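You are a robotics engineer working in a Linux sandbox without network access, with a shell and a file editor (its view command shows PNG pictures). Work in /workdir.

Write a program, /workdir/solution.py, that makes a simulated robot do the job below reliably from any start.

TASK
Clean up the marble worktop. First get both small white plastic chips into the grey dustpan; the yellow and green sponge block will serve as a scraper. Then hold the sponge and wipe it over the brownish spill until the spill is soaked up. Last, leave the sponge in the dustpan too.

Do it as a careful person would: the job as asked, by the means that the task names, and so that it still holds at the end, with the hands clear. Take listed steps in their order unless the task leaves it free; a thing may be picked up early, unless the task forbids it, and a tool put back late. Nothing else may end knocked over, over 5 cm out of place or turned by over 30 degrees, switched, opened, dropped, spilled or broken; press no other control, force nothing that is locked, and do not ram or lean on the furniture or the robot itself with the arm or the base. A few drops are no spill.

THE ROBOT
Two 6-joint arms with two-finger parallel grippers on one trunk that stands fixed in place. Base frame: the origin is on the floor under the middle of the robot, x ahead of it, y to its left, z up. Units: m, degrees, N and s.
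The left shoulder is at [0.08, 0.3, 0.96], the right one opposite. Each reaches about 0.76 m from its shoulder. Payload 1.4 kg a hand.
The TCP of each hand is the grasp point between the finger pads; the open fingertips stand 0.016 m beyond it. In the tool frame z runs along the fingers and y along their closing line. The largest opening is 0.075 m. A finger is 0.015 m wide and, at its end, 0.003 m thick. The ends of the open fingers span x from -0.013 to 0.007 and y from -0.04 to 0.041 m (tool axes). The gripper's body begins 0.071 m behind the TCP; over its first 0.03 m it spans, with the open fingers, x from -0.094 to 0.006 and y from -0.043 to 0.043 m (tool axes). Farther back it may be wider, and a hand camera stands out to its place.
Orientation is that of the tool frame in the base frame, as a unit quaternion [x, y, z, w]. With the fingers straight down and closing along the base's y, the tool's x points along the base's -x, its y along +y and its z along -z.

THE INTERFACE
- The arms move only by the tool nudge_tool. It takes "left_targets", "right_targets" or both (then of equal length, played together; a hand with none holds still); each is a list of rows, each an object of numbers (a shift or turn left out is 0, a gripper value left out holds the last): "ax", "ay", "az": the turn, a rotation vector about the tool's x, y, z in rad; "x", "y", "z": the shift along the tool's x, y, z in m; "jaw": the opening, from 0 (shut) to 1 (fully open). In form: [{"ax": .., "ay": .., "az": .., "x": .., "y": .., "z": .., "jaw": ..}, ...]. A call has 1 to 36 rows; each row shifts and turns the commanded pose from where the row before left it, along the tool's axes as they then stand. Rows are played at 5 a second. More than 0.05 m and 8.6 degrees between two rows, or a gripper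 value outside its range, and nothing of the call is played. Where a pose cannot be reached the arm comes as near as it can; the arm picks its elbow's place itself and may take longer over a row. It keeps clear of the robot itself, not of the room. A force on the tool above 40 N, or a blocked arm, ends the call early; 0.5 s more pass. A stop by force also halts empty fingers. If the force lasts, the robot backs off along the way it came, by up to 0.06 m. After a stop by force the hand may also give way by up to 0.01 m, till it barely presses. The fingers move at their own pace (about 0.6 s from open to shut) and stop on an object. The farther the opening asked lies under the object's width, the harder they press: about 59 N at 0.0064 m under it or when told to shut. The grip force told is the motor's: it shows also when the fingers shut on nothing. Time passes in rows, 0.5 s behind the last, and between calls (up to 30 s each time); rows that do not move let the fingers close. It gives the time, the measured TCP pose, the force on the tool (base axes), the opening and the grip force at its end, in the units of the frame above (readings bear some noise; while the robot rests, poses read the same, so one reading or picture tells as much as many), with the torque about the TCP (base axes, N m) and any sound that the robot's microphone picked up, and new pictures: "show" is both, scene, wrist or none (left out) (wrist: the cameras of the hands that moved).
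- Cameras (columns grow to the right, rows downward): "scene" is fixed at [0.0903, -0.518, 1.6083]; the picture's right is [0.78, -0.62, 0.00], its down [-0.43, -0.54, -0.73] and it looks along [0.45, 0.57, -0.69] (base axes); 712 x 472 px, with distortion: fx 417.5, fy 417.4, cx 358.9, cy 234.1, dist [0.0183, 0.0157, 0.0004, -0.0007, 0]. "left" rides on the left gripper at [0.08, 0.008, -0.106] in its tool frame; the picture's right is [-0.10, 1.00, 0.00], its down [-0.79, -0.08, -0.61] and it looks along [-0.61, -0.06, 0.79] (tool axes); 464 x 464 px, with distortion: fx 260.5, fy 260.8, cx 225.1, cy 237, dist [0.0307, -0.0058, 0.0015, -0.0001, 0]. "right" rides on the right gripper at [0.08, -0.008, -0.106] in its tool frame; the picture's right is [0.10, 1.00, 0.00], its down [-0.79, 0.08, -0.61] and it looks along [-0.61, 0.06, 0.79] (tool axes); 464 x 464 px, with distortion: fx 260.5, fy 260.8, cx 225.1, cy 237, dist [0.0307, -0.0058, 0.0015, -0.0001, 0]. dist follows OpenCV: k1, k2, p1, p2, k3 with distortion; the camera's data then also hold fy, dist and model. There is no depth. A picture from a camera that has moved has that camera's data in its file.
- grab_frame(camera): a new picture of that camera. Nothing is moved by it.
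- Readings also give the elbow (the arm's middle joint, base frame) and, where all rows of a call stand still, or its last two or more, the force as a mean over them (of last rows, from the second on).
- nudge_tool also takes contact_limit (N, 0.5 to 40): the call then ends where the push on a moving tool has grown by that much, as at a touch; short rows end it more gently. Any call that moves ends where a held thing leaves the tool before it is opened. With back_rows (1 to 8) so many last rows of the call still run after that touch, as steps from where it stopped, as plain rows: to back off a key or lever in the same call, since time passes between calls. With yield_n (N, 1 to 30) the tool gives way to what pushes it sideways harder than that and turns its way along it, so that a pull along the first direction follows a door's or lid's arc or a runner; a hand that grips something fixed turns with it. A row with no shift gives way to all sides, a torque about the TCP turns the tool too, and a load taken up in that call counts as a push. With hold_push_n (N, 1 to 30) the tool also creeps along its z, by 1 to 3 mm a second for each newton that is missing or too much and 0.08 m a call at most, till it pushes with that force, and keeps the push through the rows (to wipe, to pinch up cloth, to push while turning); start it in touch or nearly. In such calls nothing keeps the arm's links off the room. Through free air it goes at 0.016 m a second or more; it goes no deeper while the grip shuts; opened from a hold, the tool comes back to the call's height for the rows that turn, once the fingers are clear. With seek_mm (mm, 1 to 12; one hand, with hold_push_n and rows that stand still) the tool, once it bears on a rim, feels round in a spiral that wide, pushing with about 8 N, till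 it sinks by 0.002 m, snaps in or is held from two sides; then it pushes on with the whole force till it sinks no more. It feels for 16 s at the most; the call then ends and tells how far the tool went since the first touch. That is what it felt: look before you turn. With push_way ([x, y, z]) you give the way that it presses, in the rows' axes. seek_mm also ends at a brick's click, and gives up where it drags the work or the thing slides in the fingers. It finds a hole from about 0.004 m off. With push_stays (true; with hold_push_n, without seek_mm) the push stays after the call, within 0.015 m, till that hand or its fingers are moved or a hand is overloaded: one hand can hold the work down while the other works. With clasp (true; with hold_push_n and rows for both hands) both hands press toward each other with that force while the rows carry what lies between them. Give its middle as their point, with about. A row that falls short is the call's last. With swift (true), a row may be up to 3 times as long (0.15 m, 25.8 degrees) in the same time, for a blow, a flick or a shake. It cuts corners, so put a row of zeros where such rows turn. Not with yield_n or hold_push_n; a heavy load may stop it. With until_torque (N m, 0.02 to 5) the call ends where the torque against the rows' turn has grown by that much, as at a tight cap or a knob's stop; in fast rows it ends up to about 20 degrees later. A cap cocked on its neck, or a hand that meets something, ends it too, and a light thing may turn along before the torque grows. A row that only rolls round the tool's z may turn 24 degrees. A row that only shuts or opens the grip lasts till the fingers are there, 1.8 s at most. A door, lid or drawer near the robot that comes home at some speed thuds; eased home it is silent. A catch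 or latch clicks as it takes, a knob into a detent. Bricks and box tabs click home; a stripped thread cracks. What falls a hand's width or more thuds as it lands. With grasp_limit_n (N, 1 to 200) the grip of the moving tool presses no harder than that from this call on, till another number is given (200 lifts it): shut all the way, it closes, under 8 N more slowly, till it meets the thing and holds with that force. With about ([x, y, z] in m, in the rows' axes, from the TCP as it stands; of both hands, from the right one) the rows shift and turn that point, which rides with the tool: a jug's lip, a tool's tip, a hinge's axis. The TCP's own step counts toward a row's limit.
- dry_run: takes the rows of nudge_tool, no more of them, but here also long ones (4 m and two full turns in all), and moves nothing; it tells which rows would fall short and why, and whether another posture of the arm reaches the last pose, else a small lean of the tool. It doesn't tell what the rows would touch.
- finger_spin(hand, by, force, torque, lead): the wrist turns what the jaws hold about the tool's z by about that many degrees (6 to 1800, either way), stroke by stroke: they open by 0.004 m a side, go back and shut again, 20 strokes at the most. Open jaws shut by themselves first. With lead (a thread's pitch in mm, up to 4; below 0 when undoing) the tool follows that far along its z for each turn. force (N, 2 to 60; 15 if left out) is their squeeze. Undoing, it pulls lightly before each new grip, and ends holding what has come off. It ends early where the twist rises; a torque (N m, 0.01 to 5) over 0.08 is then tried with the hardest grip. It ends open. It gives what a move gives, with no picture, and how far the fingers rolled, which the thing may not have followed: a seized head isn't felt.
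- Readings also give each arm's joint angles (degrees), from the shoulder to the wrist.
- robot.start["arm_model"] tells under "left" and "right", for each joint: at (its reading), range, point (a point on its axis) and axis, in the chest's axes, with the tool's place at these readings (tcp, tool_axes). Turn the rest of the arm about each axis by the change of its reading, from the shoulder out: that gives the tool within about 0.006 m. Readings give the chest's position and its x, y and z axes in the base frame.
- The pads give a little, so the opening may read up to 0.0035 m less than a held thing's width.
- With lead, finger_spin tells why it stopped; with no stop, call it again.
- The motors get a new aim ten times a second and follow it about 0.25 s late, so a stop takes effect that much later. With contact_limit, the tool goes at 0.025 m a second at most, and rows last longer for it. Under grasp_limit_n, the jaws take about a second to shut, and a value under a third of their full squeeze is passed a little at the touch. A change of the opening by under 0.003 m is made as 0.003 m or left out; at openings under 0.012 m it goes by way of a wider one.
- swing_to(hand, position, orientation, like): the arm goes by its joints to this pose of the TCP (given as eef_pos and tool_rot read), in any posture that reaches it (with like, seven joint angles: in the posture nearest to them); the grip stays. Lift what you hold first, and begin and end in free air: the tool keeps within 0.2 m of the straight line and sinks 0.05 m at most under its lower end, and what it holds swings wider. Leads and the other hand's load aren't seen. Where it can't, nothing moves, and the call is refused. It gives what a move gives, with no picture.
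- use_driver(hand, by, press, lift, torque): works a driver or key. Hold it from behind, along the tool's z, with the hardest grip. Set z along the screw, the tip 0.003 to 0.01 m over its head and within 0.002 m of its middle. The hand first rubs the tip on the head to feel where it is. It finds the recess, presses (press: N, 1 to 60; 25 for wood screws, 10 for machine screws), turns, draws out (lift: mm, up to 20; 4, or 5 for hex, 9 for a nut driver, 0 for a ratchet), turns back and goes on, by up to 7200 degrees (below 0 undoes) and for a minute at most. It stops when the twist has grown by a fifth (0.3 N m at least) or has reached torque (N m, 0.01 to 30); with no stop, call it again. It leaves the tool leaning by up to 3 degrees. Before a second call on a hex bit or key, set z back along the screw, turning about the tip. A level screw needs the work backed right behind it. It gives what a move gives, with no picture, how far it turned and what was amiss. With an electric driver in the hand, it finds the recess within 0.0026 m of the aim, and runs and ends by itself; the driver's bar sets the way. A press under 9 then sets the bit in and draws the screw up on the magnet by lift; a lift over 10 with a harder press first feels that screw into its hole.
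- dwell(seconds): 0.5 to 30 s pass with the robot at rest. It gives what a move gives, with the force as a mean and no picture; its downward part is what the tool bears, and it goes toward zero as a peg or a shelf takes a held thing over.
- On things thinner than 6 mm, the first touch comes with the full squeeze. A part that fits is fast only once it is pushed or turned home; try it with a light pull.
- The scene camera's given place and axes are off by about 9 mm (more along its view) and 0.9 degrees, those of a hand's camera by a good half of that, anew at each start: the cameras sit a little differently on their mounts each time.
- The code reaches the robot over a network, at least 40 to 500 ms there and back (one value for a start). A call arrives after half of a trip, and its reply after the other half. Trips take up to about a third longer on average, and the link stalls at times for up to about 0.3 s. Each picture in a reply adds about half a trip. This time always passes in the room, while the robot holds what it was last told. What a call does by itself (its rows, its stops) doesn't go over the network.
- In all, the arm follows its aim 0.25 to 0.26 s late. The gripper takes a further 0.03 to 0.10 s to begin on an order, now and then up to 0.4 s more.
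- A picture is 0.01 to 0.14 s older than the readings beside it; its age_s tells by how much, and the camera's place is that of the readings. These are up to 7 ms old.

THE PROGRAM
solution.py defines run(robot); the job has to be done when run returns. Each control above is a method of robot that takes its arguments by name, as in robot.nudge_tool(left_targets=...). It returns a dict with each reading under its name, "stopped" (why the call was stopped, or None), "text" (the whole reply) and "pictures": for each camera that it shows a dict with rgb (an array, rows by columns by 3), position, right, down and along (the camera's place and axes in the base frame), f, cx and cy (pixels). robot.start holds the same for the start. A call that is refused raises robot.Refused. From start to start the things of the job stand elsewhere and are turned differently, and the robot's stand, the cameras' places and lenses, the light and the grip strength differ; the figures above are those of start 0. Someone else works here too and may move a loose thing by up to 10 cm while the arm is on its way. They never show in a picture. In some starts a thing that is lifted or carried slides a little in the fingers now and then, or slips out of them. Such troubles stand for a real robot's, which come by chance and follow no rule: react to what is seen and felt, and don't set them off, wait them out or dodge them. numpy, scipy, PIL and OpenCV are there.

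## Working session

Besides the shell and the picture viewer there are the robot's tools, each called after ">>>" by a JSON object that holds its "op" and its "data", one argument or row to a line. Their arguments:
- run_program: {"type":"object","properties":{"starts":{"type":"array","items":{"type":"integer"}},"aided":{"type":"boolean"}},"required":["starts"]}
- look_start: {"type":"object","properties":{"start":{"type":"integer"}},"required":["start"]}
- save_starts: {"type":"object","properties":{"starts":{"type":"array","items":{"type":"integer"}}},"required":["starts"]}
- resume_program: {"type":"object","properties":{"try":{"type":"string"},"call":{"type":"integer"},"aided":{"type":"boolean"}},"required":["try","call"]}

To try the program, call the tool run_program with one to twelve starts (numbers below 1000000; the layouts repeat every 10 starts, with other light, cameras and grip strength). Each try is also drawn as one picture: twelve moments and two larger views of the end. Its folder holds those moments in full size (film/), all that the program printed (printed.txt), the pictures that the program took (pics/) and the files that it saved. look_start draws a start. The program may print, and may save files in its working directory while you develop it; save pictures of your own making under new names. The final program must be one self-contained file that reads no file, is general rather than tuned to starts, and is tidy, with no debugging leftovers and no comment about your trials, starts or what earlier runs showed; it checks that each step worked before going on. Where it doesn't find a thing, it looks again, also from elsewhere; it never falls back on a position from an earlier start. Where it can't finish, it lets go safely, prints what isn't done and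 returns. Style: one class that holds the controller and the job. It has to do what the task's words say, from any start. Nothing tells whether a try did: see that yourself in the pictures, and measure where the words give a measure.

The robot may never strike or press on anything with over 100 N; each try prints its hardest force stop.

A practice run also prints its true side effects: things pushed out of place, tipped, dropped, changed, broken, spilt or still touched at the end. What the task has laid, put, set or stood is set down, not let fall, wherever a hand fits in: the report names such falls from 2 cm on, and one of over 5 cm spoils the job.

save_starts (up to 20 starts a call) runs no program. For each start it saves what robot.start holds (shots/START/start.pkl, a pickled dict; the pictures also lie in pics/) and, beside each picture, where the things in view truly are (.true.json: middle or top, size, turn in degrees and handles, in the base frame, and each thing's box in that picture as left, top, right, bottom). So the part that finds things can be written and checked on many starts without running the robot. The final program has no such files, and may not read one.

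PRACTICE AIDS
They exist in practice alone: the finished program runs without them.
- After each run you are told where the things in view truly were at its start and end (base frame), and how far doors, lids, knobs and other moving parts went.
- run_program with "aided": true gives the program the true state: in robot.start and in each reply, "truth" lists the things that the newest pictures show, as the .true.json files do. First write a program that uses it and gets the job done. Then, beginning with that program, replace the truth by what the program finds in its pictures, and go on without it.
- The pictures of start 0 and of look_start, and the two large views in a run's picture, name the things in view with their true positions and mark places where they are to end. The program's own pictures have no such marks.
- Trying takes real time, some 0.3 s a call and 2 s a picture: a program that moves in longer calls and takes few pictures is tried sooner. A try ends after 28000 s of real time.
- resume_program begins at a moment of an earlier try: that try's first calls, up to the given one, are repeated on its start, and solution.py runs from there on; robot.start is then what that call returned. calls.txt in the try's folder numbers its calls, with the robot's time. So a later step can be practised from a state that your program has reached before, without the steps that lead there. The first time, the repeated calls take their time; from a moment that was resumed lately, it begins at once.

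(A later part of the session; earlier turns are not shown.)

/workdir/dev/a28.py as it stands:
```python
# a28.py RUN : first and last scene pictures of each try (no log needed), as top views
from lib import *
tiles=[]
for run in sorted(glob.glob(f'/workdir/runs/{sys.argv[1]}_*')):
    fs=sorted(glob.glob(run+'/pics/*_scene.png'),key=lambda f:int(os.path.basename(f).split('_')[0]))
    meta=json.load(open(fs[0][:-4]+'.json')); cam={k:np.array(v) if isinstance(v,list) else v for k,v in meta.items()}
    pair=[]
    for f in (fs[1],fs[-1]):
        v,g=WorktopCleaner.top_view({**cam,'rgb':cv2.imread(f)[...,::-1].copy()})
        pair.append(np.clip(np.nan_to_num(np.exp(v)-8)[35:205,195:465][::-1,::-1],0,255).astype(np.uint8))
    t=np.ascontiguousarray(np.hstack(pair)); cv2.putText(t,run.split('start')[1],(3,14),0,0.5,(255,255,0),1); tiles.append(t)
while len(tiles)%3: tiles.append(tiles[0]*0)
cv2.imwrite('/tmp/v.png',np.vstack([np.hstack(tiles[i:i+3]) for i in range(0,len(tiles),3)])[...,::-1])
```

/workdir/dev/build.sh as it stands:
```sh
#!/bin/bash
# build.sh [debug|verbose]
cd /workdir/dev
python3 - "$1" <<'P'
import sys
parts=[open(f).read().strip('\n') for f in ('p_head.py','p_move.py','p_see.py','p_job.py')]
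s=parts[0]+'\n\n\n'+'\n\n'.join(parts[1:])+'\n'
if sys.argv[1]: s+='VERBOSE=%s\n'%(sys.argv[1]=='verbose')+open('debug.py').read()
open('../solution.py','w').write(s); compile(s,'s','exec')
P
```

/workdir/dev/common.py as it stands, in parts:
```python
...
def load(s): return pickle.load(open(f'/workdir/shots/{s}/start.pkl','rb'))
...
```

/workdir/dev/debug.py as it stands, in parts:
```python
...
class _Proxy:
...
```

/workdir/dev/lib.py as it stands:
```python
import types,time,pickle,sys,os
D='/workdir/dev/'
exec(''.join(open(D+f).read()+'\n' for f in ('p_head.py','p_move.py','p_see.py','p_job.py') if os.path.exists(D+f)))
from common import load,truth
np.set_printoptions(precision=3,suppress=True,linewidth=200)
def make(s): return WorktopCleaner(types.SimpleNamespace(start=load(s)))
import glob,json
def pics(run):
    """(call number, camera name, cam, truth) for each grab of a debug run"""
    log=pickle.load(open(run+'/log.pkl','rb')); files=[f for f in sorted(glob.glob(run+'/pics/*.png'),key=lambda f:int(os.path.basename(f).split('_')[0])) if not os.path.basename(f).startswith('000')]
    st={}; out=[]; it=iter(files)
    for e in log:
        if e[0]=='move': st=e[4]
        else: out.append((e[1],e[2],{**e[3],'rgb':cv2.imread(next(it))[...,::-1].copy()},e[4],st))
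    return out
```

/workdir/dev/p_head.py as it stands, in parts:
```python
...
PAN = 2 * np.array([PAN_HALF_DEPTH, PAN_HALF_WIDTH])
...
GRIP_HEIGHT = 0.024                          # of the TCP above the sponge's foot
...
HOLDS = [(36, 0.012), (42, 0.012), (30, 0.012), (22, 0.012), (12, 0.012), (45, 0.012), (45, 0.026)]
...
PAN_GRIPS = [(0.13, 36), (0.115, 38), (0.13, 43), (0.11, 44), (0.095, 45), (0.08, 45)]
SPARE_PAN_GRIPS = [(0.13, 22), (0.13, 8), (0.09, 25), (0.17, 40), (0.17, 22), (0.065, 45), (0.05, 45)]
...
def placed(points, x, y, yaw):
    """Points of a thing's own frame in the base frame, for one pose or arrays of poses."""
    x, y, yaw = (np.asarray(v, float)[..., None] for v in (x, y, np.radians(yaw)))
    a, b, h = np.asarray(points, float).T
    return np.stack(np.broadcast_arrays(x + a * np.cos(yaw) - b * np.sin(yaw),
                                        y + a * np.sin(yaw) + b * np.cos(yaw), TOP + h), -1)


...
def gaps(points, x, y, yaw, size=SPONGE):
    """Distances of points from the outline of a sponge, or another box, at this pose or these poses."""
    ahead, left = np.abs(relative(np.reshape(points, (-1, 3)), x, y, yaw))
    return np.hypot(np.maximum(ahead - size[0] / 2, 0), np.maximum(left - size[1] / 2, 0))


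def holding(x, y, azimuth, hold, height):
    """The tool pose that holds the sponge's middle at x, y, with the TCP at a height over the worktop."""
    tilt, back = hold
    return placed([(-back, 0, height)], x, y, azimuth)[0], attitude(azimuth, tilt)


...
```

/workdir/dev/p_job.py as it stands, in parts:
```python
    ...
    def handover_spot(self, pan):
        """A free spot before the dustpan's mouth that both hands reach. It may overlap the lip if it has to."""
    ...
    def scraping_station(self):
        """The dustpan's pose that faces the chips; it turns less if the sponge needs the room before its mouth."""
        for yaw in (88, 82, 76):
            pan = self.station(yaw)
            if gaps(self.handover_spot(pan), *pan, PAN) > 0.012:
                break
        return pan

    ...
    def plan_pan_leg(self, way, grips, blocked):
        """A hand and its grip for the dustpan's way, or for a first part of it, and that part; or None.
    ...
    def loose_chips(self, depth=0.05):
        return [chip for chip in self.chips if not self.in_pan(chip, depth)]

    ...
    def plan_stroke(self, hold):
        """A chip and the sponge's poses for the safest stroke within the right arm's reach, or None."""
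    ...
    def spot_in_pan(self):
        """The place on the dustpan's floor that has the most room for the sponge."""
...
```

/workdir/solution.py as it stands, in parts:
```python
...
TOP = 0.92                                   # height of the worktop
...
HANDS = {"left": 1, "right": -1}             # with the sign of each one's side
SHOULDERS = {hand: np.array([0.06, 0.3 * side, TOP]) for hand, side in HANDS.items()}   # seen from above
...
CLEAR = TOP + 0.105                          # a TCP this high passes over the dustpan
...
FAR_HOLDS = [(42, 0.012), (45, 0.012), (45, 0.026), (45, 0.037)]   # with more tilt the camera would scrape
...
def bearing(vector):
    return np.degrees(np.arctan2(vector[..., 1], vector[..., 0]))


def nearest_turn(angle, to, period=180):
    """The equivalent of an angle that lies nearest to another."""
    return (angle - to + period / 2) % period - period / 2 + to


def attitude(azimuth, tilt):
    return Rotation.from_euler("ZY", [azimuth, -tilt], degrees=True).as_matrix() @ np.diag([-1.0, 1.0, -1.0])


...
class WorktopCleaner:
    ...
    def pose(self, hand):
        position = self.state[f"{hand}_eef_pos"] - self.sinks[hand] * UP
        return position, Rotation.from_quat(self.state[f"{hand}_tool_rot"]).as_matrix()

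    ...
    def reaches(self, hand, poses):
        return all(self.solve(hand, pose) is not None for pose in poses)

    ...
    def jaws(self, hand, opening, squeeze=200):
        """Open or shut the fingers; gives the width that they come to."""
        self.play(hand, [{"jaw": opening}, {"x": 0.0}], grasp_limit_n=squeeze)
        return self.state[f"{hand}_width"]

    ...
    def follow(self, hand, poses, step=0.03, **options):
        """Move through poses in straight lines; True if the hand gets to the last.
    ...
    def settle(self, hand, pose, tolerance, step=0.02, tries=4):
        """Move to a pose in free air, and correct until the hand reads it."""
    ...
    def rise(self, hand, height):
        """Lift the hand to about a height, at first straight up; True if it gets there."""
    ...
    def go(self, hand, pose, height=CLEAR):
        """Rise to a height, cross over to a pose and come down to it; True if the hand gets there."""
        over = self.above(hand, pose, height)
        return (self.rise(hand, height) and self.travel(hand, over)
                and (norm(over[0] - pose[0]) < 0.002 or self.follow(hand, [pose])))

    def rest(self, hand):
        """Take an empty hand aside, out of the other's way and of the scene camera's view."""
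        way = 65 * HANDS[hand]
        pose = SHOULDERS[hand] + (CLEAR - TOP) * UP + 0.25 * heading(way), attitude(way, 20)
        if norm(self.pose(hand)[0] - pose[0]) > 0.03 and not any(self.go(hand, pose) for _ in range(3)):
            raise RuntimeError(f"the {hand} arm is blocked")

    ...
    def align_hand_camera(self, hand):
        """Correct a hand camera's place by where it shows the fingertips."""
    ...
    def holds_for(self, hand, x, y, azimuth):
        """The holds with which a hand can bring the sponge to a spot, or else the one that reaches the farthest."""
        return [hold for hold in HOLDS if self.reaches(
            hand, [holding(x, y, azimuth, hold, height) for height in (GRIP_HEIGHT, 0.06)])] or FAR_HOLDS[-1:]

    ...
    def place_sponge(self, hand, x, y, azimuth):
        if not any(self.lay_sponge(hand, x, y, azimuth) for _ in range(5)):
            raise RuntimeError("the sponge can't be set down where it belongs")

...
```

```bash
cd /workdir/dev && cat > shuffle.py <<'E'

# ---------------- development: rearrange the things first (aided)
_run = run
def run(robot):
    import io, contextlib, zlib
    rng = np.random.default_rng(zlib.crc32(robot.start['pictures']['scene']['rgb'].tobytes()) + SEED)
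    p = _Proxy(robot); j = WorktopCleaner(p); notes = []
    def things():
        t = robot.grab_frame(camera='scene')['truth']; p.n += 1
        return {n: [x for x in t if x['name'] == n] for n in ('dustpan', 'sponge', 'corner block')}
    with contextlib.redirect_stdout(open('pre.txt', 'w')):
        for hand in HANDS:
            j.follow(hand, [(np.r_[j.pose(hand)[0][:2], TOP + 0.08], attitude(0, 16))], 0.045); j.rest(hand)
        t = things(); C = np.array(t['dustpan'][0]['centre']) - [0.0615, 0, 0]; edge = j.edge = C[0] - 0.125
        chips = [(np.array(c['centre']), c['yaw']) for c in t['corner block']]
        def pick(lo, hi):
            u = rng.beta(0.6, 0.6)
            return lo + u * (hi - lo)
        def reachable(place, azimuths):
            for tilt in (15, 25, 35, 44):
                for az in azimuths:
                    if j.reaches('right', [(np.r_[place[:2], TOP + h], attitude(az, tilt)) for h in (0.018, 0.06)]): return az, tilt
        for i, (at, yaw) in enumerate(chips):
            for _ in range(200):
                goal = np.array([edge + pick(0.025, 0.215), C[1] + pick(-0.335, -0.15), TOP])
                if any(norm((goal - c[0])[:2]) < 0.055 for k, c in enumerate(chips) if k != i): continue
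                radial = bearing(at - SHOULDERS['right'])
                azs = [nearest_turn(yaw, radial), nearest_turn(yaw + 90, radial)]; rng.shuffle(azs)
                azs = [a for a in azs if abs(a - radial) < 75 and (abs(a) < 40 or at[1] < C[1] - 0.19)]
                a = reachable(at, azs)
                turn = rng.uniform(-60, 60) if goal[1] < C[1] - 0.175 else rng.uniform(-10, 50)
                if a and all(j.reaches('right', [(np.r_[goal[:2], TOP + h], attitude(turn, a[1]))]) for h in (0.018, 0.06)): break
            else:
                notes.append('chip stays'); continue
            R, R2 = attitude(*a), attitude(turn, a[1])
            j.jaws('right', 0.72 if abs(nearest_turn(a[0] - yaw, 0)) > 45 else 0.55)
            j.go('right', (np.r_[at[:2], TOP + 0.06], R)); j.settle('right', (np.r_[at[:2], TOP + 0.05], R), 0.003)
            j.settle('right', (np.r_[at[:2], TOP + 0.021], R), 0.003, 0.01, 3)
            w = j.jaws('right', 0.0)
            if w > 0.008:
                z = j.pose('right')[0][2]
                j.go('right', (np.r_[goal[:2], TOP + 0.06], R2), TOP + 0.075); j.settle('right', (np.r_[goal[:2], z + 0.008], R2), 0.003)
                j.follow('right', [(np.r_[goal[:2], z - 0.002], R2)], 0.008); chips[i] = (goal, 0)
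            else: notes.append('chip missed')
            j.jaws('right', min(1, (max(w, 0.016) + 0.014) / 0.075)); j.rise('right', CLEAR)
        j.jaws('right', 1.0); j.rest('right')
        j.align_hand_camera('left'); j.rest('left')
        for _ in range(100):
            spot = edge + pick(0.05, 0.15), C[1] + pick(0.31, 0.42), rng.uniform(-80, 100)
            if j.holds_for('left', *spot) != FAR_HOLDS[-1:]: break
        try: j.place_sponge('left', *spot)
        except RuntimeError as e: notes.append(str(e))
        for hand in HANDS: j.rest(hand)
        t = things()
        for hand in HANDS: j.go(hand, (np.array([0.33, 0.3 * HANDS[hand], TOP + 0.08]), attitude(0, 16)))
    print('calls', p.n, 'chips', [(round(c['centre'][0] - edge, 3), round(c['centre'][1] - C[1], 3), c['centre'][2], c['yaw']) for c in t['corner block']],
          'sponge', [(round(c['centre'][0] - edge, 3), round(c['centre'][1] - C[1], 3), c.get('yaw')) for c in t['sponge']], notes)
    class Later:
        start = {**robot.start, **{k: v for k, v in j.state.items() if k != 'pictures'}}
        Refused, nudge_tool, grab_frame = robot.Refused, staticmethod(robot.nudge_tool), staticmethod(robot.grab_frame)
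    global _OFFSET
    _OFFSET = p.n
    _run(Later)
_pinit = _Proxy.__init__
_OFFSET = 0
def _pi(s, robot): _pinit(s, robot); s.n = _OFFSET
_Proxy.__init__ = _pi
E
cat > sh.sh <<'E'
#!/bin/bash
cd /workdir/dev; ./build.sh debug; echo "SEED = ${1:-0}" >> ../solution.py; cat shuffle.py >> ../solution.py; python3 -m py_compile ../solution.py
E
chmod +x sh.sh; ./sh.sh 0; cat common.py; python3 -c "
import json,glob
f=sorted(glob.glob('/workdir/shots/0/pics/*scene.true.json'))[0]
for t in json.load(open(f)) if isinstance(json.load(open(f)),list) else json.load(open(f)).values(): print(t)
" | cut -c1-300
```

```text
import numpy as np, cv2, pickle, json
from scipy.spatial.transform import Rotation as Rot
def load(s): return pickle.load(open(f'/workdir/shots/{s}/start.pkl','rb'))
def truth(s): return json.load(open(f'/workdir/shots/{s}/pics/000_scene.true.json'))['things']
def project(pic,P):
    P=np.asarray(P,float)-np.asarray(pic['position'])
    z=P@np.asarray(pic['along']); x=P@np.asarray(pic['right'])/z; y=P@np.asarray(pic['down'])/z
    k1,k2,p1,p2,k3=pic['dist']; r2=x*x+y*y; g=1+k1*r2+k2*r2**2+k3*r2**3
    xd=x*g+2*p1*x*y+p2*(r2+2*x*x); yd=y*g+p1*(r2+2*y*y)+2*p2*x*y
    return np.stack([pic['f']*xd+pic['cx'],pic['fy']*yd+pic['cy']],-1)
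def topview(pic,z=0.92,x0=0.35,x1=1.0,y0=-0.55,y1=0.6,res=0.001):
    xs=np.arange(x1,x0,-res); ys=np.arange(y1,y0,-res)
    X,Y=np.meshgrid(xs,ys,indexing='ij')
    uv=project(pic,np.stack([X,Y,np.full_like(X,z)],-1)).astype(np.float32)
    return cv2.remap(pic['rgb'],uv[...,0],uv[...,1],cv2.INTER_CUBIC)
0.0
[{'name': 'corner block', 'centre': [0.648, -0.13, 0.928], 'size': [0.034, 0.016, 0.016], 'yaw': 149.0, 'tilt': 0, 'foot_top_z': [0.92, 0.936], 'box': [438, 244, 455, 254]}, {'name': 'dustpan', 'centre': [0.628, 0.04, 0.952], 'size': [0.343, 0.245, 0.064], 'yaw': -180.0, 'tilt': 0, 'foot_top_z': [0.
```

>>> {"op": "run_program", "data": {
  "starts": [10,11,12,13,14,15,16,17,18,19,21,29],
  "aided": true
}}

```text
start 10: the program ran to its end; ended at 670 s after 419 calls; force stops 0; side effects: none; picture: runs/053_start10/film.png
truly, at the start (base frame, m): corner block middle [0.648, -0.13, 0.928], turned 149.0 degrees; dustpan middle [0.628, 0.04, 0.952], turned -180.0 degrees; corner block middle [0.648, -0.298, 0.928], turned 171.0 degrees; sponge middle [0.528, 0.438, 0.936]; top near drawer runner middle [0.705, -0.356, 0.818], slid to 0.0 (shut 0.0, open 0.4)
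truly, at the end (base frame, m): corner block middle [0.568, 0.095, 0.932], turned -101.0 degrees; dustpan middle [0.632, 0.055, 0.952], turned -173.0 degrees; corner block middle [0.58, 0.053, 0.932], turned 107.0 degrees; sponge middle [0.549, -0.013, 0.942]
truly, parts that move: top near drawer runner slides from 0 (shut) to 400 (open) mm: 0 at the start, 0 to 0 on the way, 0 at the end; middle near drawer runner slides from 0 (shut) to 400 (open) mm: 0 at the start, 0 to 0 on the way, 0 at the end; worktop drill direction switch slides from -4 (shut) to 4 (open) mm: 4 at the start, 4 to 4 on the way, 4 at the end; worktop drill trigger slides from 0 (shut) to 7 (open) mm: -0 at the start, -0 to -0 on the way, -0 at the end
calls 67 chips [(np.float64(0.207), np.float64(-0.17), 0.928, 149.0), (np.float64(0.084), np.float64(-0.155), 0.928, -167.0)] sponge [(np.float64(0.133), np.float64(0.419), None)] ['chip stays']
undone 0 {'take_sponge': 5, 'lay_sponge': 5, 'scrape_once': 2, 'lift_pan_along': 5, 'wipe ': 2, 'holds_sponge -> False': 0, 'locate_sponge': 1, 'nudge_sponge': 0} !! 7 []

start 11: the program ran to its end; ended at 678 s after 433 calls; force stops 0; side effects: none; picture: runs/053_start11/film.png
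truly, at the start (base frame, m): corner block middle [0.636, -0.285, 0.928], turned 59.0 degrees; dustpan middle [0.678, -0.06, 0.952], turned -180.0 degrees; corner block middle [0.546, -0.377, 0.928], turned 39.0 degrees; sponge middle [0.571, 0.269, 0.936]; work glove middle [0.796, 0.323, 0.929]; work glove middle [0.83, -0.23, 0.929]
truly, at the end (base frame, m): corner block middle [0.635, -0.031, 0.932], turned 100.0 degrees; dustpan middle [0.675, -0.056, 0.952], turned -180.0 degrees; corner block middle [0.618, -0.025, 0.932], turned -80.0 degrees; sponge middle [0.602, 0.02, 0.948]
truly, parts that move: worktop drill direction switch slides from -4 (shut) to 4 (open) mm: 4 at the start, 4 to 4 on the way, 4 at the end; worktop drill trigger slides from 0 (shut) to 7 (open) mm: -0 at the start, -0 to -0 on the way, -0 at the end; top near drawer runner slides from 0 (shut) to 400 (open) mm: 0 at the start, 0 to 0 on the way, 0 at the end
calls 76 chips [(np.float64(0.118), np.float64(-0.177), 0.928, 117.0), (np.float64(0.024), np.float64(-0.254), 0.928, 14.0)] sponge [(np.float64(0.114), np.float64(0.399), None)] []
undone 0 {'take_sponge': 5, 'lay_sponge': 5, 'scrape_once': 2, 'lift_pan_along': 4, 'wipe ': 2, 'holds_sponge -> False': 0, 'locate_sponge': 1, 'nudge_sponge': 0} !! 4 []

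start 12: the program ran to its end; ended at 625 s after 402 calls; force stops 0; side effects: none; picture: runs/053_start12/film.png
truly, at the start (base frame, m): corner block middle [0.584, -0.17, 0.928], turned 69.0 degrees; dustpan middle [0.628, -0.01, 0.952], turned -180.0 degrees; corner block middle [0.619, -0.295, 0.928], turned -41.0 degrees; sponge middle [0.587, 0.327, 0.936]; work glove middle [0.746, 0.373, 0.929]
truly, at the end (base frame, m): corner block middle [0.57, -0.01, 0.932], turned 91.0 degrees; dustpan middle [0.621, -0.022, 0.952], turned 178.0 degrees; corner block middle [0.554, -0.015, 0.932], turned -90.0 degrees; sponge middle [0.528, -0.074, 0.942]
truly, parts that move: middle near drawer runner slides from 0 (shut) to 400 (open) mm: 0 at the start, 0 to 0 on the way, 0 at the end; worktop drill direction switch slides from -4 (shut) to 4 (open) mm: 4 at the start, 4 to 4 on the way, 4 at the end; worktop drill trigger slides from 0 (shut) to 7 (open) mm: -0 at the start, -0 to -0 on the way, -0 at the end
calls 74 chips [(np.float64(0.079), np.float64(-0.194), 0.928, 142.0), (np.float64(0.143), np.float64(-0.249), 0.928, -39.0)] sponge [(np.float64(0.144), np.float64(0.311), None)] []
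undone 0 {'take_sponge': 5, 'lay_sponge': 5, 'scrape_once': 2, 'lift_pan_along': 4, 'wipe ': 2, 'holds_sponge -> False': 0, 'locate_sponge': 1, 'nudge_sponge': 0} !! 2 []

start 13: the program ran to its end; ended at 705 s after 409 calls; force stops 0; side effects: none; picture: runs/053_start13/film.png
truly, at the start (base frame, m): corner block middle [0.553, -0.315, 0.928], turned 73.0 degrees; dustpan middle [0.628, -0.01, 0.952], turned -180.0 degrees; corner block middle [0.624, -0.283, 0.928], turned 111.0 degrees; sponge middle [0.502, 0.409, 0.936]; work glove middle [0.746, 0.373, 0.929]
truly, at the end (base frame, m): corner block middle [0.589, 0.004, 0.932], turned 104.0 degrees; dustpan middle [0.63, -0.017, 0.952], turned -177.0 degrees; corner block middle [0.573, -0.012, 0.932], turned 100.0 degrees; sponge middle [0.54, -0.075, 0.942]
truly, parts that move: middle near drawer runner slides from 0 (shut) to 400 (open) mm: 0 at the start, 0 to 0 on the way, 0 at the end; worktop drill direction switch slides from -4 (shut) to 4 (open) mm: 4 at the start, 4 to 4 on the way, 4 at the end; worktop drill trigger slides from 0 (shut) to 7 (open) mm: -0 at the start, -0 to -0 on the way, -0 at the end; top near drawer runner slides from 0 (shut) to 400 (open) mm: 0 at the start, 0 to 0 on the way, 0 at the end
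calls 75 chips [(np.float64(0.048), np.float64(-0.158), 0.928, 101.0), (np.float64(0.057), np.float64(-0.286), 0.928, 109.0)] sponge [(np.float64(0.091), np.float64(0.389), None)] []
undone 0 {'take_sponge': 5, 'lay_sponge': 5, 'scrape_once': 2, 'lift_pan_along': 4, 'wipe ': 2, 'holds_sponge -> False': 0, 'locate_sponge': 1, 'nudge_sponge': 0} !! 4 []

start 14: the program ran to its end; ended at 718 s after 430 calls; force stops 0; side effects: none; picture: runs/053_start14/film.png
truly, at the start (base frame, m): corner block middle [0.48, -0.227, 0.928], turned -73.0 degrees; dustpan middle [0.628, -0.01, 0.952], turned -180.0 degrees; corner block middle [0.595, -0.157, 0.928], turned 168.0 degrees; sponge middle [0.565, 0.408, 0.936]; work glove middle [0.746, 0.373, 0.929]
truly, at the end (base frame, m): corner block middle [0.564, 0.009, 0.932], turned -72.0 degrees; dustpan middle [0.628, -0.015, 0.952], turned 179.0 degrees; corner block middle [0.534, 0.048, 0.932], turned 166.0 degrees; sponge middle [0.539, -0.043, 0.942]
truly, parts that move: worktop drill direction switch slides from -4 (shut) to 4 (open) mm: 4 at the start, 4 to 4 on the way, 4 at the end; worktop drill trigger slides from 0 (shut) to 7 (open) mm: -0 at the start, -0 to -0 on the way, -0 at the end; top near drawer runner slides from 0 (shut) to 400 (open) mm: 0 at the start, 0 to 0 on the way, 0 at the end
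calls 76 chips [(np.float64(0.036), np.float64(-0.261), 0.928, -87.0), (np.float64(0.099), np.float64(-0.272), 0.928, -162.0)] sponge [(np.float64(0.068), np.float64(0.395), None)] []
undone 0 {'take_sponge': 5, 'lay_sponge': 5, 'scrape_once': 2, 'lift_pan_along': 5, 'wipe ': 2, 'holds_sponge -> False': 0, 'locate_sponge': 1, 'nudge_sponge': 0} !! 3 []

start 15: the program ran to its end; ended at 786 s after 445 calls; force stops 0; side effects: none; picture: runs/053_start15/film.png
truly, at the start (base frame, m): corner block middle [0.661, -0.21, 0.928], turned -22.0 degrees; dustpan middle [0.628, -0.01, 0.952], turned -180.0 degrees; corner block middle [0.644, -0.325, 0.928], turned -76.0 degrees; sponge middle [0.496, 0.407, 0.936]
truly, at the end (base frame, m): corner block middle [0.562, 0.02, 0.932], turned 32.0 degrees; dustpan middle [0.619, -0.018, 0.952], turned -180.0 degrees; corner block middle [0.579, -0.001, 0.932], turned -119.0 degrees; sponge middle [0.53, -0.058, 0.942]
truly, parts that move: middle near drawer runner slides from 0 (shut) to 400 (open) mm: 0 at the start, 0 to 0 on the way, 0 at the end; worktop drill direction switch slides from -4 (shut) to 4 (open) mm: 4 at the start, 4 to 4 on the way, 4 at the end; worktop drill trigger slides from 0 (shut) to 7 (open) mm: -0 at the start, -0 to -0 on the way, -0 at the end
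calls 61 chips [(np.float64(0.22), np.float64(-0.2), 0.928, -22.0), (np.float64(0.094), np.float64(-0.316), 0.928, -48.0)] sponge [(np.float64(0.054), np.float64(0.323), None)] ['chip stays']
undone 0 {'take_sponge': 7, 'lay_sponge': 7, 'scrape_once': 2, 'lift_pan_along': 4, 'wipe ': 2, 'holds_sponge -> False': 0, 'locate_sponge': 1, 'nudge_sponge': 0} !! 9 []

start 16: the program ran to its end; ended at 675 s after 407 calls; force stops 0; side effects: none; picture: runs/053_start16/film.png
truly, at the start (base frame, m): corner block middle [0.658, -0.285, 0.928], turned -128.0 degrees; dustpan middle [0.628, -0.01, 0.952], turned -180.0 degrees; corner block middle [0.463, -0.243, 0.928], turned -43.0 degrees; sponge middle [0.576, 0.402, 0.936]; work glove middle [0.746, 0.373, 0.929]
truly, at the end (base frame, m): corner block middle [0.558, -0.013, 0.932], turned 99.0 degrees; dustpan middle [0.62, -0.02, 0.952], turned 177.0 degrees; corner block middle [0.585, -0.008, 0.932], turned -5.0 degrees; sponge middle [0.532, -0.063, 0.942]
truly, parts that move: worktop drill direction switch slides from -4 (shut) to 4 (open) mm: 4 at the start, 4 to 4 on the way, 4 at the end; worktop drill trigger slides from 0 (shut) to 7 (open) mm: -0 at the start, -0 to -0 on the way, -0 at the end; top near drawer runner slides from 0 (shut) to 400 (open) mm: 0 at the start, 0 to 0 on the way, 0 at the end
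calls 57 chips [(np.float64(0.217), np.float64(-0.275), 0.928, -128.0), (np.float64(0.033), np.float64(-0.325), 0.928, 20.0)] sponge [(np.float64(0.087), np.float64(0.338), None)] ['chip stays']
undone 0 {'take_sponge': 5, 'lay_sponge': 5, 'scrape_once': 2, 'lift_pan_along': 5, 'wipe ': 2, 'holds_sponge -> False': 0, 'locate_sponge': 1, 'nudge_sponge': 0} !! 3 []

start 17: the program ran to its end; ended at 554 s after 376 calls; force stops 0; side effects: none; picture: runs/053_start17/film.png
truly, at the start (base frame, m): corner block middle [0.47, -0.252, 0.928], turned -84.0 degrees; dustpan middle [0.628, -0.01, 0.952], turned -180.0 degrees; corner block middle [0.532, -0.324, 0.928], turned -94.0 degrees; sponge middle [0.561, 0.324, 0.936]; work glove middle [0.746, 0.373, 0.929]
truly, at the end (base frame, m): corner block middle [0.585, 0.019, 0.932], turned -158.0 degrees; dustpan middle [0.627, -0.019, 0.952], turned -180.0 degrees; corner block middle [0.582, -0.024, 0.932], turned -75.0 degrees; sponge middle [0.539, -0.074, 0.942]
truly, parts that move: middle near drawer runner slides from 0 (shut) to 400 (open) mm: 0 at the start, 0 to 0 on the way, 0 at the end; worktop drill trigger slides from 0 (shut) to 7 (open) mm: -0 at the start, -0 to -0 on the way, -0 at the end; top near drawer runner slides from 0 (shut) to 400 (open) mm: 0 at the start, 0 to 0 on the way, 0 at the end; worktop drill direction switch slides from -4 (shut) to 4 (open) mm: 4 at the start, 4 to 4 on the way, 4 at the end
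calls 71 chips [(np.float64(0.034), np.float64(-0.245), 0.928, -88.0), (np.float64(0.088), np.float64(-0.201), 0.928, -50.0)] sponge [(np.float64(0.056), np.float64(0.317), None)] []
undone 0 {'take_sponge': 5, 'lay_sponge': 5, 'scrape_once': 1, 'lift_pan_along': 4, 'wipe ': 2, 'holds_sponge -> False': 0, 'locate_sponge': 1, 'nudge_sponge': 0} !! 4 []

start 18: the program ran to its end; ended at 610 s after 410 calls; force stops 0; side effects: none; picture: runs/053_start18/film.png
truly, at the start (base frame, m): corner block middle [0.52, -0.132, 0.928], turned 75.0 degrees; dustpan middle [0.628, 0.04, 0.952], turned -180.0 degrees; corner block middle [0.544, -0.175, 0.928], turned 11.0 degrees; sponge middle [0.496, 0.41, 0.936]; top near drawer runner middle [0.705, -0.356, 0.818], slid to 0.0 (shut 0.0, open 0.4)
truly, at the end (base frame, m): corner block middle [0.583, 0.057, 0.932], turned 100.0 degrees; dustpan middle [0.621, 0.034, 0.952], turned 178.0 degrees; corner block middle [0.566, 0.056, 0.932], turned -81.0 degrees; sponge middle [0.547, -0.008, 0.94]
truly, parts that move: top near drawer runner slides from 0 (shut) to 400 (open) mm: 0 at the start, 0 to 0 on the way, 0 at the end; worktop drill trigger slides from 0 (shut) to 7 (open) mm: -0 at the start, -0 to -0 on the way, -0 at the end; worktop drill direction switch slides from -4 (shut) to 4 (open) mm: 4 at the start, 4 to 4 on the way, 4 at the end
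calls 80 chips [(np.float64(0.079), np.float64(-0.172), 0.928, 75.0), (np.float64(0.076), np.float64(-0.301), 0.928, 6.0)] sponge [(np.float64(0.045), np.float64(0.311), None)] ['chip missed']
undone 0 {'take_sponge': 5, 'lay_sponge': 5, 'scrape_once': 2, 'lift_pan_along': 4, 'wipe ': 2, 'holds_sponge -> False': 0, 'locate_sponge': 1, 'nudge_sponge': 0} !! 0 []

start 19: the program ran to its end; ended at 742 s after 409 calls; force stops 0; side effects: none; picture: runs/053_start19/film.png
truly, at the start (base frame, m): corner block middle [0.597, -0.217, 0.928], turned -141.0 degrees; dustpan middle [0.628, -0.06, 0.952], turned -180.0 degrees; corner block middle [0.63, -0.27, 0.928], turned -66.0 degrees; sponge middle [0.526, 0.254, 0.936]; work glove middle [0.746, 0.323, 0.929]
truly, at the end (base frame, m): corner block middle [0.58, -0.083, 0.932], turned 102.0 degrees; dustpan middle [0.632, -0.053, 0.952], turned -179.0 degrees; corner block middle [0.577, 0.021, 0.932], turned 105.0 degrees; sponge middle [0.551, -0.02, 0.947]
truly, parts that move: worktop drill trigger slides from 0 (shut) to 7 (open) mm: -0 at the start, -0 to -0 on the way, -0 at the end; worktop drill direction switch slides from -4 (shut) to 4 (open) mm: 4 at the start, 4 to 4 on the way, 4 at the end
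calls 69 chips [(np.float64(0.155), np.float64(-0.157), 0.928, -141.0), (np.float64(0.188), np.float64(-0.21), 0.928, -66.0)] sponge [(np.float64(0.052), np.float64(0.412), None)] ['chip missed', 'chip missed']
undone 0 {'take_sponge': 5, 'lay_sponge': 5, 'scrape_once': 2, 'lift_pan_along': 4, 'wipe ': 2, 'holds_sponge -> False': 0, 'locate_sponge': 1, 'nudge_sponge': 0} !! 3 []

start 21: the program ran to its end; ended at 710 s after 446 calls; force stops 0; side effects: none; picture: runs/053_start21/film.png
truly, at the start (base frame, m): corner block middle [0.636, -0.285, 0.928], turned 59.0 degrees; dustpan middle [0.678, -0.06, 0.952], turned -180.0 degrees; corner block middle [0.546, -0.377, 0.928], turned 39.0 degrees; sponge middle [0.571, 0.269, 0.936]; work glove middle [0.796, 0.323, 0.929]; work glove middle [0.83, -0.23, 0.929]
truly, at the end (base frame, m): corner block middle [0.619, -0.036, 0.932], turned 136.0 degrees; dustpan middle [0.678, -0.065, 0.952], turned 179.0 degrees; corner block middle [0.613, -0.058, 0.932], turned -61.0 degrees; sponge middle [0.595, 0.012, 0.948]
truly, parts that move: middle near drawer runner slides from 0 (shut) to 400 (open) mm: 0 at the start, 0 to 0 on the way, 0 at the end; worktop drill trigger slides from 0 (shut) to 7 (open) mm: -0 at the start, -0 to -0 on the way, -0 at the end; worktop drill direction switch slides from -4 (shut) to 4 (open) mm: 4 at the start, 4 to 4 on the way, 4 at the end; top near drawer runner slides from 0 (shut) to 400 (open) mm: 0 at the start, 0 to 0 on the way, 0 at the end
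calls 71 chips [(np.float64(0.106), np.float64(-0.264), 0.928, 129.0), (np.float64(0.041), np.float64(-0.156), 0.928, 13.0)] sponge [(np.float64(0.056), np.float64(0.415), None)] []
undone 0 {'take_sponge': 6, 'lay_sponge': 6, 'scrape_once': 2, 'lift_pan_along': 4, 'wipe ': 2, 'holds_sponge -> False': 0, 'locate_sponge': 1, 'nudge_sponge': 0} !! 2 []

start 29: the program ran to its end; ended at 725 s after 397 calls; force stops 0; side effects: none; picture: runs/053_start29/film.png
truly, at the start (base frame, m): corner block middle [0.597, -0.217, 0.928], turned -141.0 degrees; dustpan middle [0.628, -0.06, 0.952], turned -180.0 degrees; corner block middle [0.63, -0.27, 0.928], turned -66.0 degrees; sponge middle [0.526, 0.254, 0.936]; work glove middle [0.746, 0.323, 0.929]
truly, at the end (base frame, m): corner block middle [0.557, 0.019, 0.932], turned -63.0 degrees; dustpan middle [0.628, -0.071, 0.952], turned -180.0 degrees; corner block middle [0.572, -0.051, 0.932], turned 98.0 degrees; sponge middle [0.548, -0.105, 0.941]
truly, parts that move: worktop drill trigger slides from 0 (shut) to 7 (open) mm: -0 at the start, -0 to -0 on the way, -0 at the end; worktop drill direction switch slides from -4 (shut) to 4 (open) mm: 4 at the start, 4 to 4 on the way, 4 at the end
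calls 64 chips [(np.float64(0.155), np.float64(-0.157), 0.928, -141.0), (np.float64(0.188), np.float64(-0.21), 0.928, -66.0)] sponge [(np.float64(0.054), np.float64(0.385), None)] ['chip missed', 'chip missed']
undone 0 {'take_sponge': 5, 'lay_sponge': 5, 'scrape_once': 2, 'lift_pan_along': 4, 'wipe ': 2, 'holds_sponge -> False': 0, 'locate_sponge': 1, 'nudge_sponge': 0} !! 4 []
```

```bash
cd /workdir/dev && python3 a28.py 053; for s in 11 19 21; do echo == $s; n=$(grep -n "spot_in_pan" ../runs/053_start$s/dbg.txt | tail -1 | cut -d: -f1); sed -n "$((n-6)),$((n+14))p" ../runs/053_start$s/dbg.txt | sed -E 's/ rot \[[^]]*\]//; s/  +/ /g' | cut -c1-170; done; grep -h '!!' ../runs/053_start*/dbg.txt | sed -E 's/^ *!! [0-9]+ //' | cut -c1-110 | sed -E 's/[0-9.]+/N/g' | sort | uniq -c | sort -rn | head
```

```text
== 11
 [415] l True at [0.549 0.443 0.999] err [ 1. -1. -4.] F [0.0, -1.1, 0.2] w 0.037
 TRUE sponge [0.574, 0.443, 0.986] 1.006
 [416] holds_sponge -> True 6.6 
[417] spill_in -> [] 
[418] find_pan -> [ 0.624 -0.054 -0.5 ] 
[418] chips_in -> ([ 0.637 -0.028 0.92 ], [ 0.618 -0.019 0.92 ]) 
[418] spot_in_pan -> [ 0.594 0.006 -0.5 ] 1.2s
[418 654s] lay_sponge left 0.5942 0.00637 -0.5
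 [419] l True at [0.548 0.442 1.027] err [-1. -1. 2.] F [-5.2, -2.2, -2.7] w 0.037
 [420] l True at [0.54 0.022 1.031] err [-2. 0. 5.] F [-8.1, 6.8, -5.5] w 0.037
 [421] l True at [0.564 0.007 0.971] err [-4. 0. -6.] F [-6.5, 3.9, -2.0] w 0.037
 TRUE sponge [0.593, 0.016, 0.962] 0.984
 [422] holds_sponge -> True 6.4 
 [423] l True at [0.573 0.004 0.962] err [ 4. -2. -1.] F [8.4, -7.2, 3.2] w 0.037
 [424] l True at [0.569 0.007 0.964] err [1. 0. 1.] F [4.0, -3.2, 1.0] w 0.037
 [425] l True at [0.569 0.007 0.956] err [1. 0. 6.] F [10.4, -7.2, 3.8] w 0.037
 [425 666s] let_go left
 [426] jaws -> 0.075 
 [427] l True at [0.554 0.015 0.983] err [ 1. -0. -12.] F [5.7, -3.9, 0.8] w 0.075
 [428] l True at [0.553 0.016 0.995] err [-1. 1. 0.] F [3.2, -2.8, 1.1] w 0.075
 TRUE sponge [0.602, 0.02, 0.948] 0.972
== 19
 [393] l True at [0.499 0.447 1. ] err [-1. 0. -4.] F [5.3, 1.6, 3.0] w 0.0363
 TRUE sponge [0.509, 0.447, 0.986] 1.006
 [394] holds_sponge -> True 7.1 
[395] spill_in -> [] 
[396] find_pan -> [ 0.57 -0.059 -0.25 ] 
[396] chips_in -> ([ 0.576 -0.077 0.92 ], [0.577 0.014 0.92 ]) 
[396] spot_in_pan -> [ 0.54 -0.019 -30.25 ] 
[396 716s] lay_sponge left 0.5405 -0.01892 -30.25
 [397] l True at [0.499 0.445 1.026] err [ 0. -2. 0.] F [-7.0, -1.2, -5.7] w 0.0363
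 [398] l True at [0.504 0.005 1.035] err [-1. 1. 9.] F [-0.7, 0.0, 1.0] w 0.0363
 [399] l True at [ 0.528 -0.012 0.981] err [-2. 0. 4.] F [-6.3, 4.6, -2.2] w 0.0363
 TRUE sponge [0.539, -0.015, 0.966] 0.985
 [400] holds_sponge -> True 7.1 
 [401] l True at [ 0.533 -0.015 0.964] err [ 2. -2. 1.] F [5.1, -2.6, 4.1] w 0.0363
 [402] l True at [ 0.537 -0.016 0.954] err [ 7. -3. 4.] F [10.1, -6.5, 6.2] w 0.0366
 [402 729s] let_go left
 [403] jaws -> 0.075 
 [404] l True at [ 0.532 -0.014 0.983] err [ -7. 4. -12.] F [1.6, -0.8, 0.4] w 0.075
 TRUE sponge [0.551, -0.02, 0.947] 0.97
 [405] sight_sponge -> {at=[ 0.551 -0.015 0.933], yaw=146.3, lean=[ 0.211 -0.048], standing=False, whole=True, misfit=0.00285, doubt=0.00466} 
[405 732s] locate_sponge left
== 21
 [429] l True at [0.534 0.443 1.002] err [-0. -0. 0.] F [5.8, 1.5, 1.6] w 0.0367
 TRUE sponge [0.558, 0.444, 0.989] 1.008
 [430] holds_sponge -> True 6.2 
[431] spill_in -> [] 
[432] find_pan -> [ 0.614 -0.063 -2. ] 
[432] chips_in -> ([ 0.617 -0.026 0.92 ], [ 0.612 -0.052 0.92 ]) 
[432] spot_in_pan -> [ 0.586 -0.002 -2. ] 
[432 688s] lay_sponge left 0.5863 -0.001946 -2
 [433] l True at [0.533 0.443 1.023] err [-1. 0. -1.] F [-0.8, 0.4, -2.2] w 0.0367
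 [434] l True at [0.531 0.014 1.033] err [-3. -0. 9.] F [-6.2, 5.6, -4.4] w 0.0367
 [435] l True at [ 0.56 -0.001 0.976] err [-1. -0. 1.] F [-9.5, 7.5, -3.6] w 0.0367
 TRUE sponge [0.588, 0.009, 0.967] 0.987
 [436] holds_sponge -> True 6.8 
 [437] l True at [ 0.564 -0.003 0.959] err [ 4. -2. -2.] F [10.1, -7.7, 5.0] w 0.0367
 [438] l True at [ 0.562 -0.003 0.954] err [ 2. -2. 6.] F [9.9, -7.6, 4.2] w 0.0367
 [438 699s] let_go left
 [439] jaws -> 0.0749 
 [440] l True at [0.548 0.009 0.98 ] err [ 0. 1. -15.] F [5.9, -4.8, 1.2] w 0.0749
 [441] l True at [0.547 0.009 0.999] err [-1. 1. 4.] F [9.6, -7.4, 4.6] w 0.0749
 TRUE sponge [0.595, 0.012, 0.948] 0.971
 [442] sight_sponge -> {at=[0.592 0.017 0.932], yaw=179.9, lean=[ 0.329 -0.025], standing=False, whole=True, misfit=0.002822, doubt=0.005687} 
     19 stopped in row N (left hand): the held thing left the tool; the commanded pose is now the measured one ["left 
     15 stopped in row N (right hand): the held thing left the tool; the commanded pose is now the measured one ["righ
      6 None ["left hand out of reach, approached as far as the arm can: row N (row N: the arm can't take that pose fr
      2 stopped in row N (right hand): the held thing left the tool; the commanded pose is now the measured one ["rig
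      2 None ["right hand out of reach, approached as far as the arm can: row N (row N: the arm can't take that pose f
      1 None ['left hand out of reach, approached as far as the arm can: row N (row N: joint N at its end (N is at the
```

View /tmp/v.png

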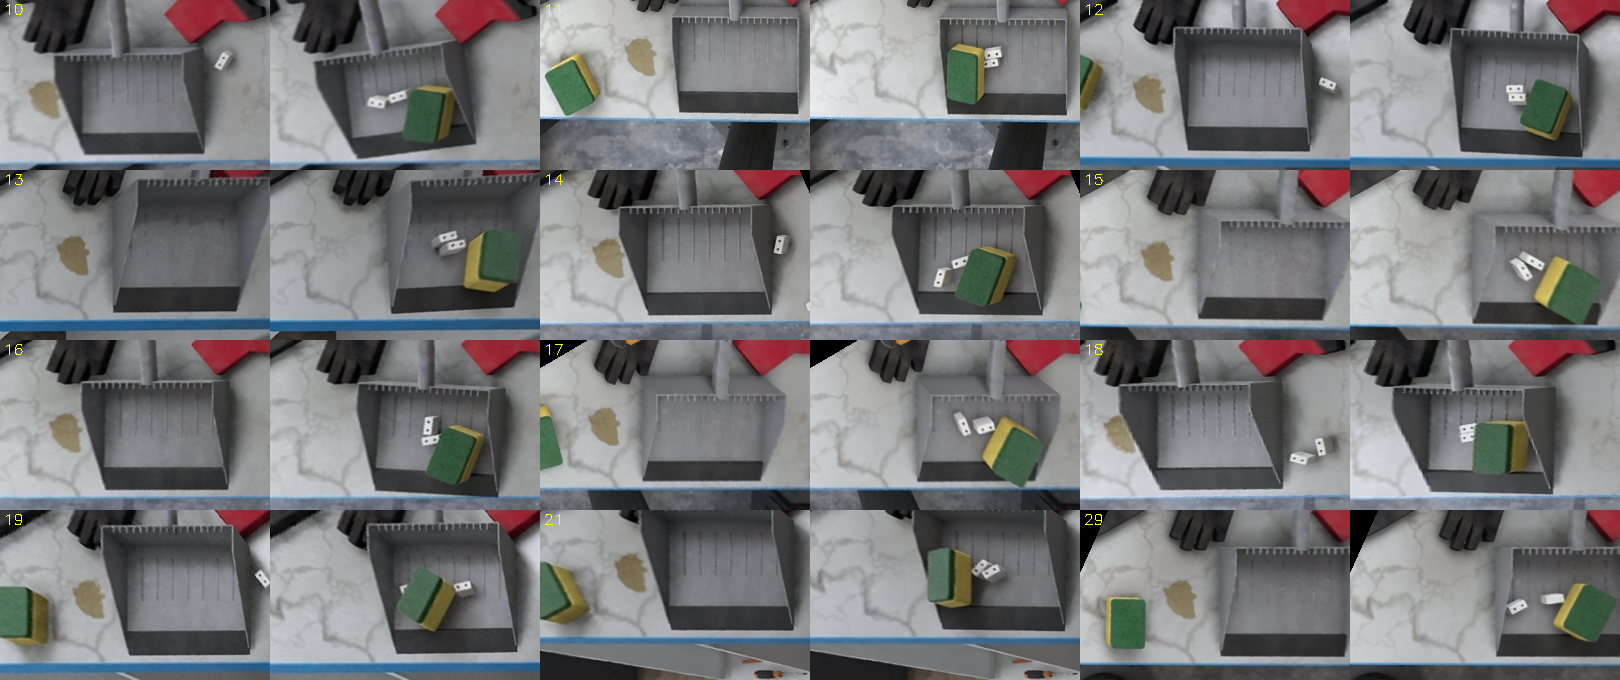

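```bash
cd /workdir/dev && cat > t42.py <<'E'
from lib import *
j=make(1)
for edge,y0 in ((0.492,-0.06),(0.442,-0.06),(0.492,-0.01),(0.442,-0.01)):
    j.edge=edge; j.pan=np.array([edge+0.122,y0,0.0])
    print('edge',edge,'y0',y0)
    for hold in (HOLDS[0],HOLDS[-2],HOLDS[-1]):
        row=[]
        for az in (0,-15,-30,-45,-60,-75,-90):
            ok=[l for l in np.arange(-0.06,0.061,0.01) if j.reaches('left',[holding(j.pan[0]-0.04,y0+l,az,hold,h) for h in (0.06,GRIP_HEIGHT)])]
            row.append(f'{az}:{min(ok):.2f}' if ok else f'{az}:-')
        print('  ',hold,' '.join(row))
E
python3 t42.py
cat > t43.py <<'E'
from lib import *
from multiprocessing import Pool
def one(a):
    edge,y0,seed=a; rng=np.random.default_rng(seed)
    j=make(2); j.edge=edge; j.pan=j.pan_home=np.array([edge+0.125,y0,0.0]); j.clutter=np.zeros((0,3))
    c=np.array([edge+rng.uniform(0.1,0.14),y0+rng.uniform(0.175,0.233),TOP]); j.spill=c+rng.uniform(-1,1,(200,3))*[0.035,0.025,0]
    while True:
        j.chips=[np.array([edge+rng.uniform(0.02,0.22),y0+rng.uniform(-0.34,-0.145),TOP]) for _ in range(2)]
        if norm(j.chips[0]-j.chips[1])>0.045: break
    bad=[]
    try:
        end=j.scraping_station()
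        for target in (end,j.pan_home):
            for leg in range(6):
                if abs(j.pan[2]-target[2])<1: break
                yaws=np.linspace(j.pan[2],target[2],int(abs(target[2]-j.pan[2])/10)+2)[1:-1]
                way=[j.pan,*map(j.station,yaws),target]; short=np.linspace(*way[:2],5); allg=PAN_GRIPS+SPARE_PAN_GRIPS
                p=next(filter(None,(j.plan_pan_leg(*c) for c in ((way,PAN_GRIPS,[]),(way,allg,[]),(short,allg,[])))),None)
                if not p: bad.append(f'pan@{j.pan[2]:.0f}'); break
                j.pan=p[2][-1]
            else: bad.append('legs')
            j.pan=target
            if target is end:
                spot=j.handover_spot(j.pan)
                if gaps(spot,*j.pan,PAN)<0.005: bad.append('handover on lip')
                for _ in range(2):
                    s=j.plan_stroke(FAR_HOLDS[0])
                    if not s: bad.append('stroke '+str([(c-[edge,y0,0])[:2] for c in j.loose_chips()])); break
                    j.chips=[c for c in j.chips if c is not s[0]]+[placed([(0.01,-0.02,0)],*j.pan)[0]]
                j.chips=[placed([(0.01,-0.02,0)],*j.pan_home)[0]]
        j.spot_in_pan()
        far=j.spill[:,0].max()-0.03
        if not j.reaches('left',[holding(far,c[1],0,HOLDS[-1],0.028)]): bad.append('wipe')
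    except RuntimeError as e: bad.append(str(e))
    return a,bad
cases=[(e,y,s) for e in (0.392,0.442,0.492,0.542) for y in (-0.11,-0.06,-0.01,0.04,0.09) for s in range(6)]
with Pool() as p: res=p.map(one,cases)
import collections
d=collections.defaultdict(list)
for (e,y,s),bad in res: d[e,y]+=bad
for k,v in d.items(): print(k,dict(collections.Counter(v)))
E
nproc; time python3 t43.py
```

```text
edge 0.492 y0 -0.06
   (36, 0.012) 0:- -15:- -30:- -45:- -60:- -75:- -90:-
   (45, 0.012) 0:0.05 -15:0.02 -30:0.01 -45:0.01 -60:0.04 -75:- -90:-
   (45, 0.026) 0:0.04 -15:0.00 -30:-0.01 -45:-0.01 -60:0.02 -75:- -90:-
edge 0.442 y0 -0.06
   (36, 0.012) 0:0.05 -15:0.03 -30:0.01 -45:0.01 -60:0.03 -75:- -90:-
   (45, 0.012) 0:0.00 -15:-0.03 -30:-0.05 -45:-0.06 -60:-0.04 -75:0.00 -90:-
   (45, 0.026) 0:-0.01 -15:-0.05 -30:-0.06 -45:-0.06 -60:-0.06 -75:-0.02 -90:-
edge 0.492 y0 -0.01
   (36, 0.012) 0:- -15:0.05 -30:0.04 -45:0.06 -60:- -75:- -90:-
   (45, 0.012) 0:0.00 -15:-0.03 -30:-0.04 -45:-0.04 -60:-0.01 -75:- -90:-
   (45, 0.026) 0:-0.01 -15:-0.05 -30:-0.06 -45:-0.06 -60:-0.03 -75:- -90:-
edge 0.442 y0 -0.01
   (36, 0.012) 0:0.00 -15:-0.02 -30:-0.04 -45:-0.04 -60:-0.02 -75:0.03 -90:-
   (45, 0.012) 0:-0.05 -15:-0.06 -30:-0.06 -45:-0.06 -60:-0.06 -75:-0.05 -90:-
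   (45, 0.026) 0:-0.06 -15:-0.06 -30:-0.06 -45:-0.06 -60:-0.06 -75:-0.06 -90:0.05
2
Still running in the background as job /tmp/bash_jobs.1000/9332673c782d (pid 15741).
```

```bash
tail -n +18 /tmp/bash_jobs.1000/9332673c782d/stdout | cut -c1-330; cat /tmp/bash_jobs.1000/9332673c782d/stderr
```

```text
(0.392, -0.11) {'handover on lip': 3}
(0.392, -0.06) {}
(0.392, -0.01) {}
(0.392, 0.04) {}
(0.392, 0.09) {}
(0.442, -0.11) {'handover on lip': 3, 'stroke [array([ 0.191, -0.212])]': 1, 'stroke [array([ 0.19 , -0.182])]': 1}
(0.442, -0.06) {}
(0.442, -0.01) {}
(0.442, 0.04) {}
(0.442, 0.09) {}
(0.492, -0.11) {'handover on lip': 5, 'stroke [array([ 0.174, -0.155])]': 1, 'stroke [array([ 0.191, -0.212])]': 1, 'stroke [array([ 0.185, -0.25 ]), array([ 0.19 , -0.182])]': 1}
(0.492, -0.06) {'stroke [array([ 0.174, -0.155])]': 1, 'stroke [array([ 0.191, -0.212])]': 1, 'stroke [array([ 0.185, -0.25 ]), array([ 0.19 , -0.182])]': 1}
(0.492, -0.01) {'stroke [array([ 0.191, -0.212])]': 1, 'stroke [array([ 0.19 , -0.182])]': 1}
(0.492, 0.04) {'stroke [array([ 0.19 , -0.182])]': 1}
(0.492, 0.09) {'stroke [array([ 0.174, -0.155]), array([ 0.065, -0.308])]': 1, 'pan@88': 1, 'stroke [array([ 0.191, -0.212])]': 1, 'stroke [array([ 0.185, -0.25 ]), array([ 0.19 , -0.182])]': 1, 'stroke [array([ 0.132, -0.192]), array([ 0.101, -0.337])]': 1}
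(0.542, -0.11) {'pan@0': 6, 'handover on lip': 6, 'pan@5': 3, 'the dustpan is out of reach': 6, 'stroke [array([ 0.174, -0.155])]': 1, 'pan@3': 1, 'stroke [array([ 0.191, -0.212]), array([ 0.14 , -0.318])]': 1, 'stroke [array([ 0.185, -0.25 ]), array([ 0.19 , -0.182])]': 1, 'pan@4': 2}
(0.542, -0.06) {'handover on lip': 6, 'the dustpan is out of reach': 6, 'stroke [array([ 0.174, -0.155])]': 1, 'stroke [array([ 0.191, -0.212])]': 1, 'stroke [array([ 0.185, -0.25 ]), array([ 0.19 , -0.182])]': 1}
(0.542, -0.01) {'handover on lip': 3, 'stroke [array([ 0.174, -0.155])]': 1, 'stroke [array([ 0.191, -0.212])]': 1, 'stroke [array([ 0.185, -0.25 ]), array([ 0.19 , -0.182])]': 1}
(0.542, 0.04) {'pan@88': 5, 'pan@81': 1, 'stroke [array([ 0.174, -0.155]), array([ 0.065, -0.308])]': 1, 'stroke [array([ 0.191, -0.212])]': 1, 'stroke [array([ 0.185, -0.25 ]), array([ 0.19 , -0.182])]': 1, 'pan@83': 1, 'stroke [array([ 0.132, -0.192]), array([ 0.101, -0.337])]': 1}
(0.542, 0.09) {'pan@78': 2, 'pan@88': 6, 'pan@64': 2, 'stroke [array([ 0.174, -0.155]), array([ 0.065, -0.308])]': 1, 'stroke [array([ 0.191, -0.212]), array([ 0.14 , -0.318])]': 1, 'pan@81': 1, 'stroke [array([ 0.185, -0.25 ]), array([ 0.19 , -0.182])]': 1, 'pan@63': 1, 'stroke [array([ 0.06 , -0.251]), array([ 0.141, -0.261])]

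real	10m36.622s
user	17m25.355s
sys	0m1.172s
```

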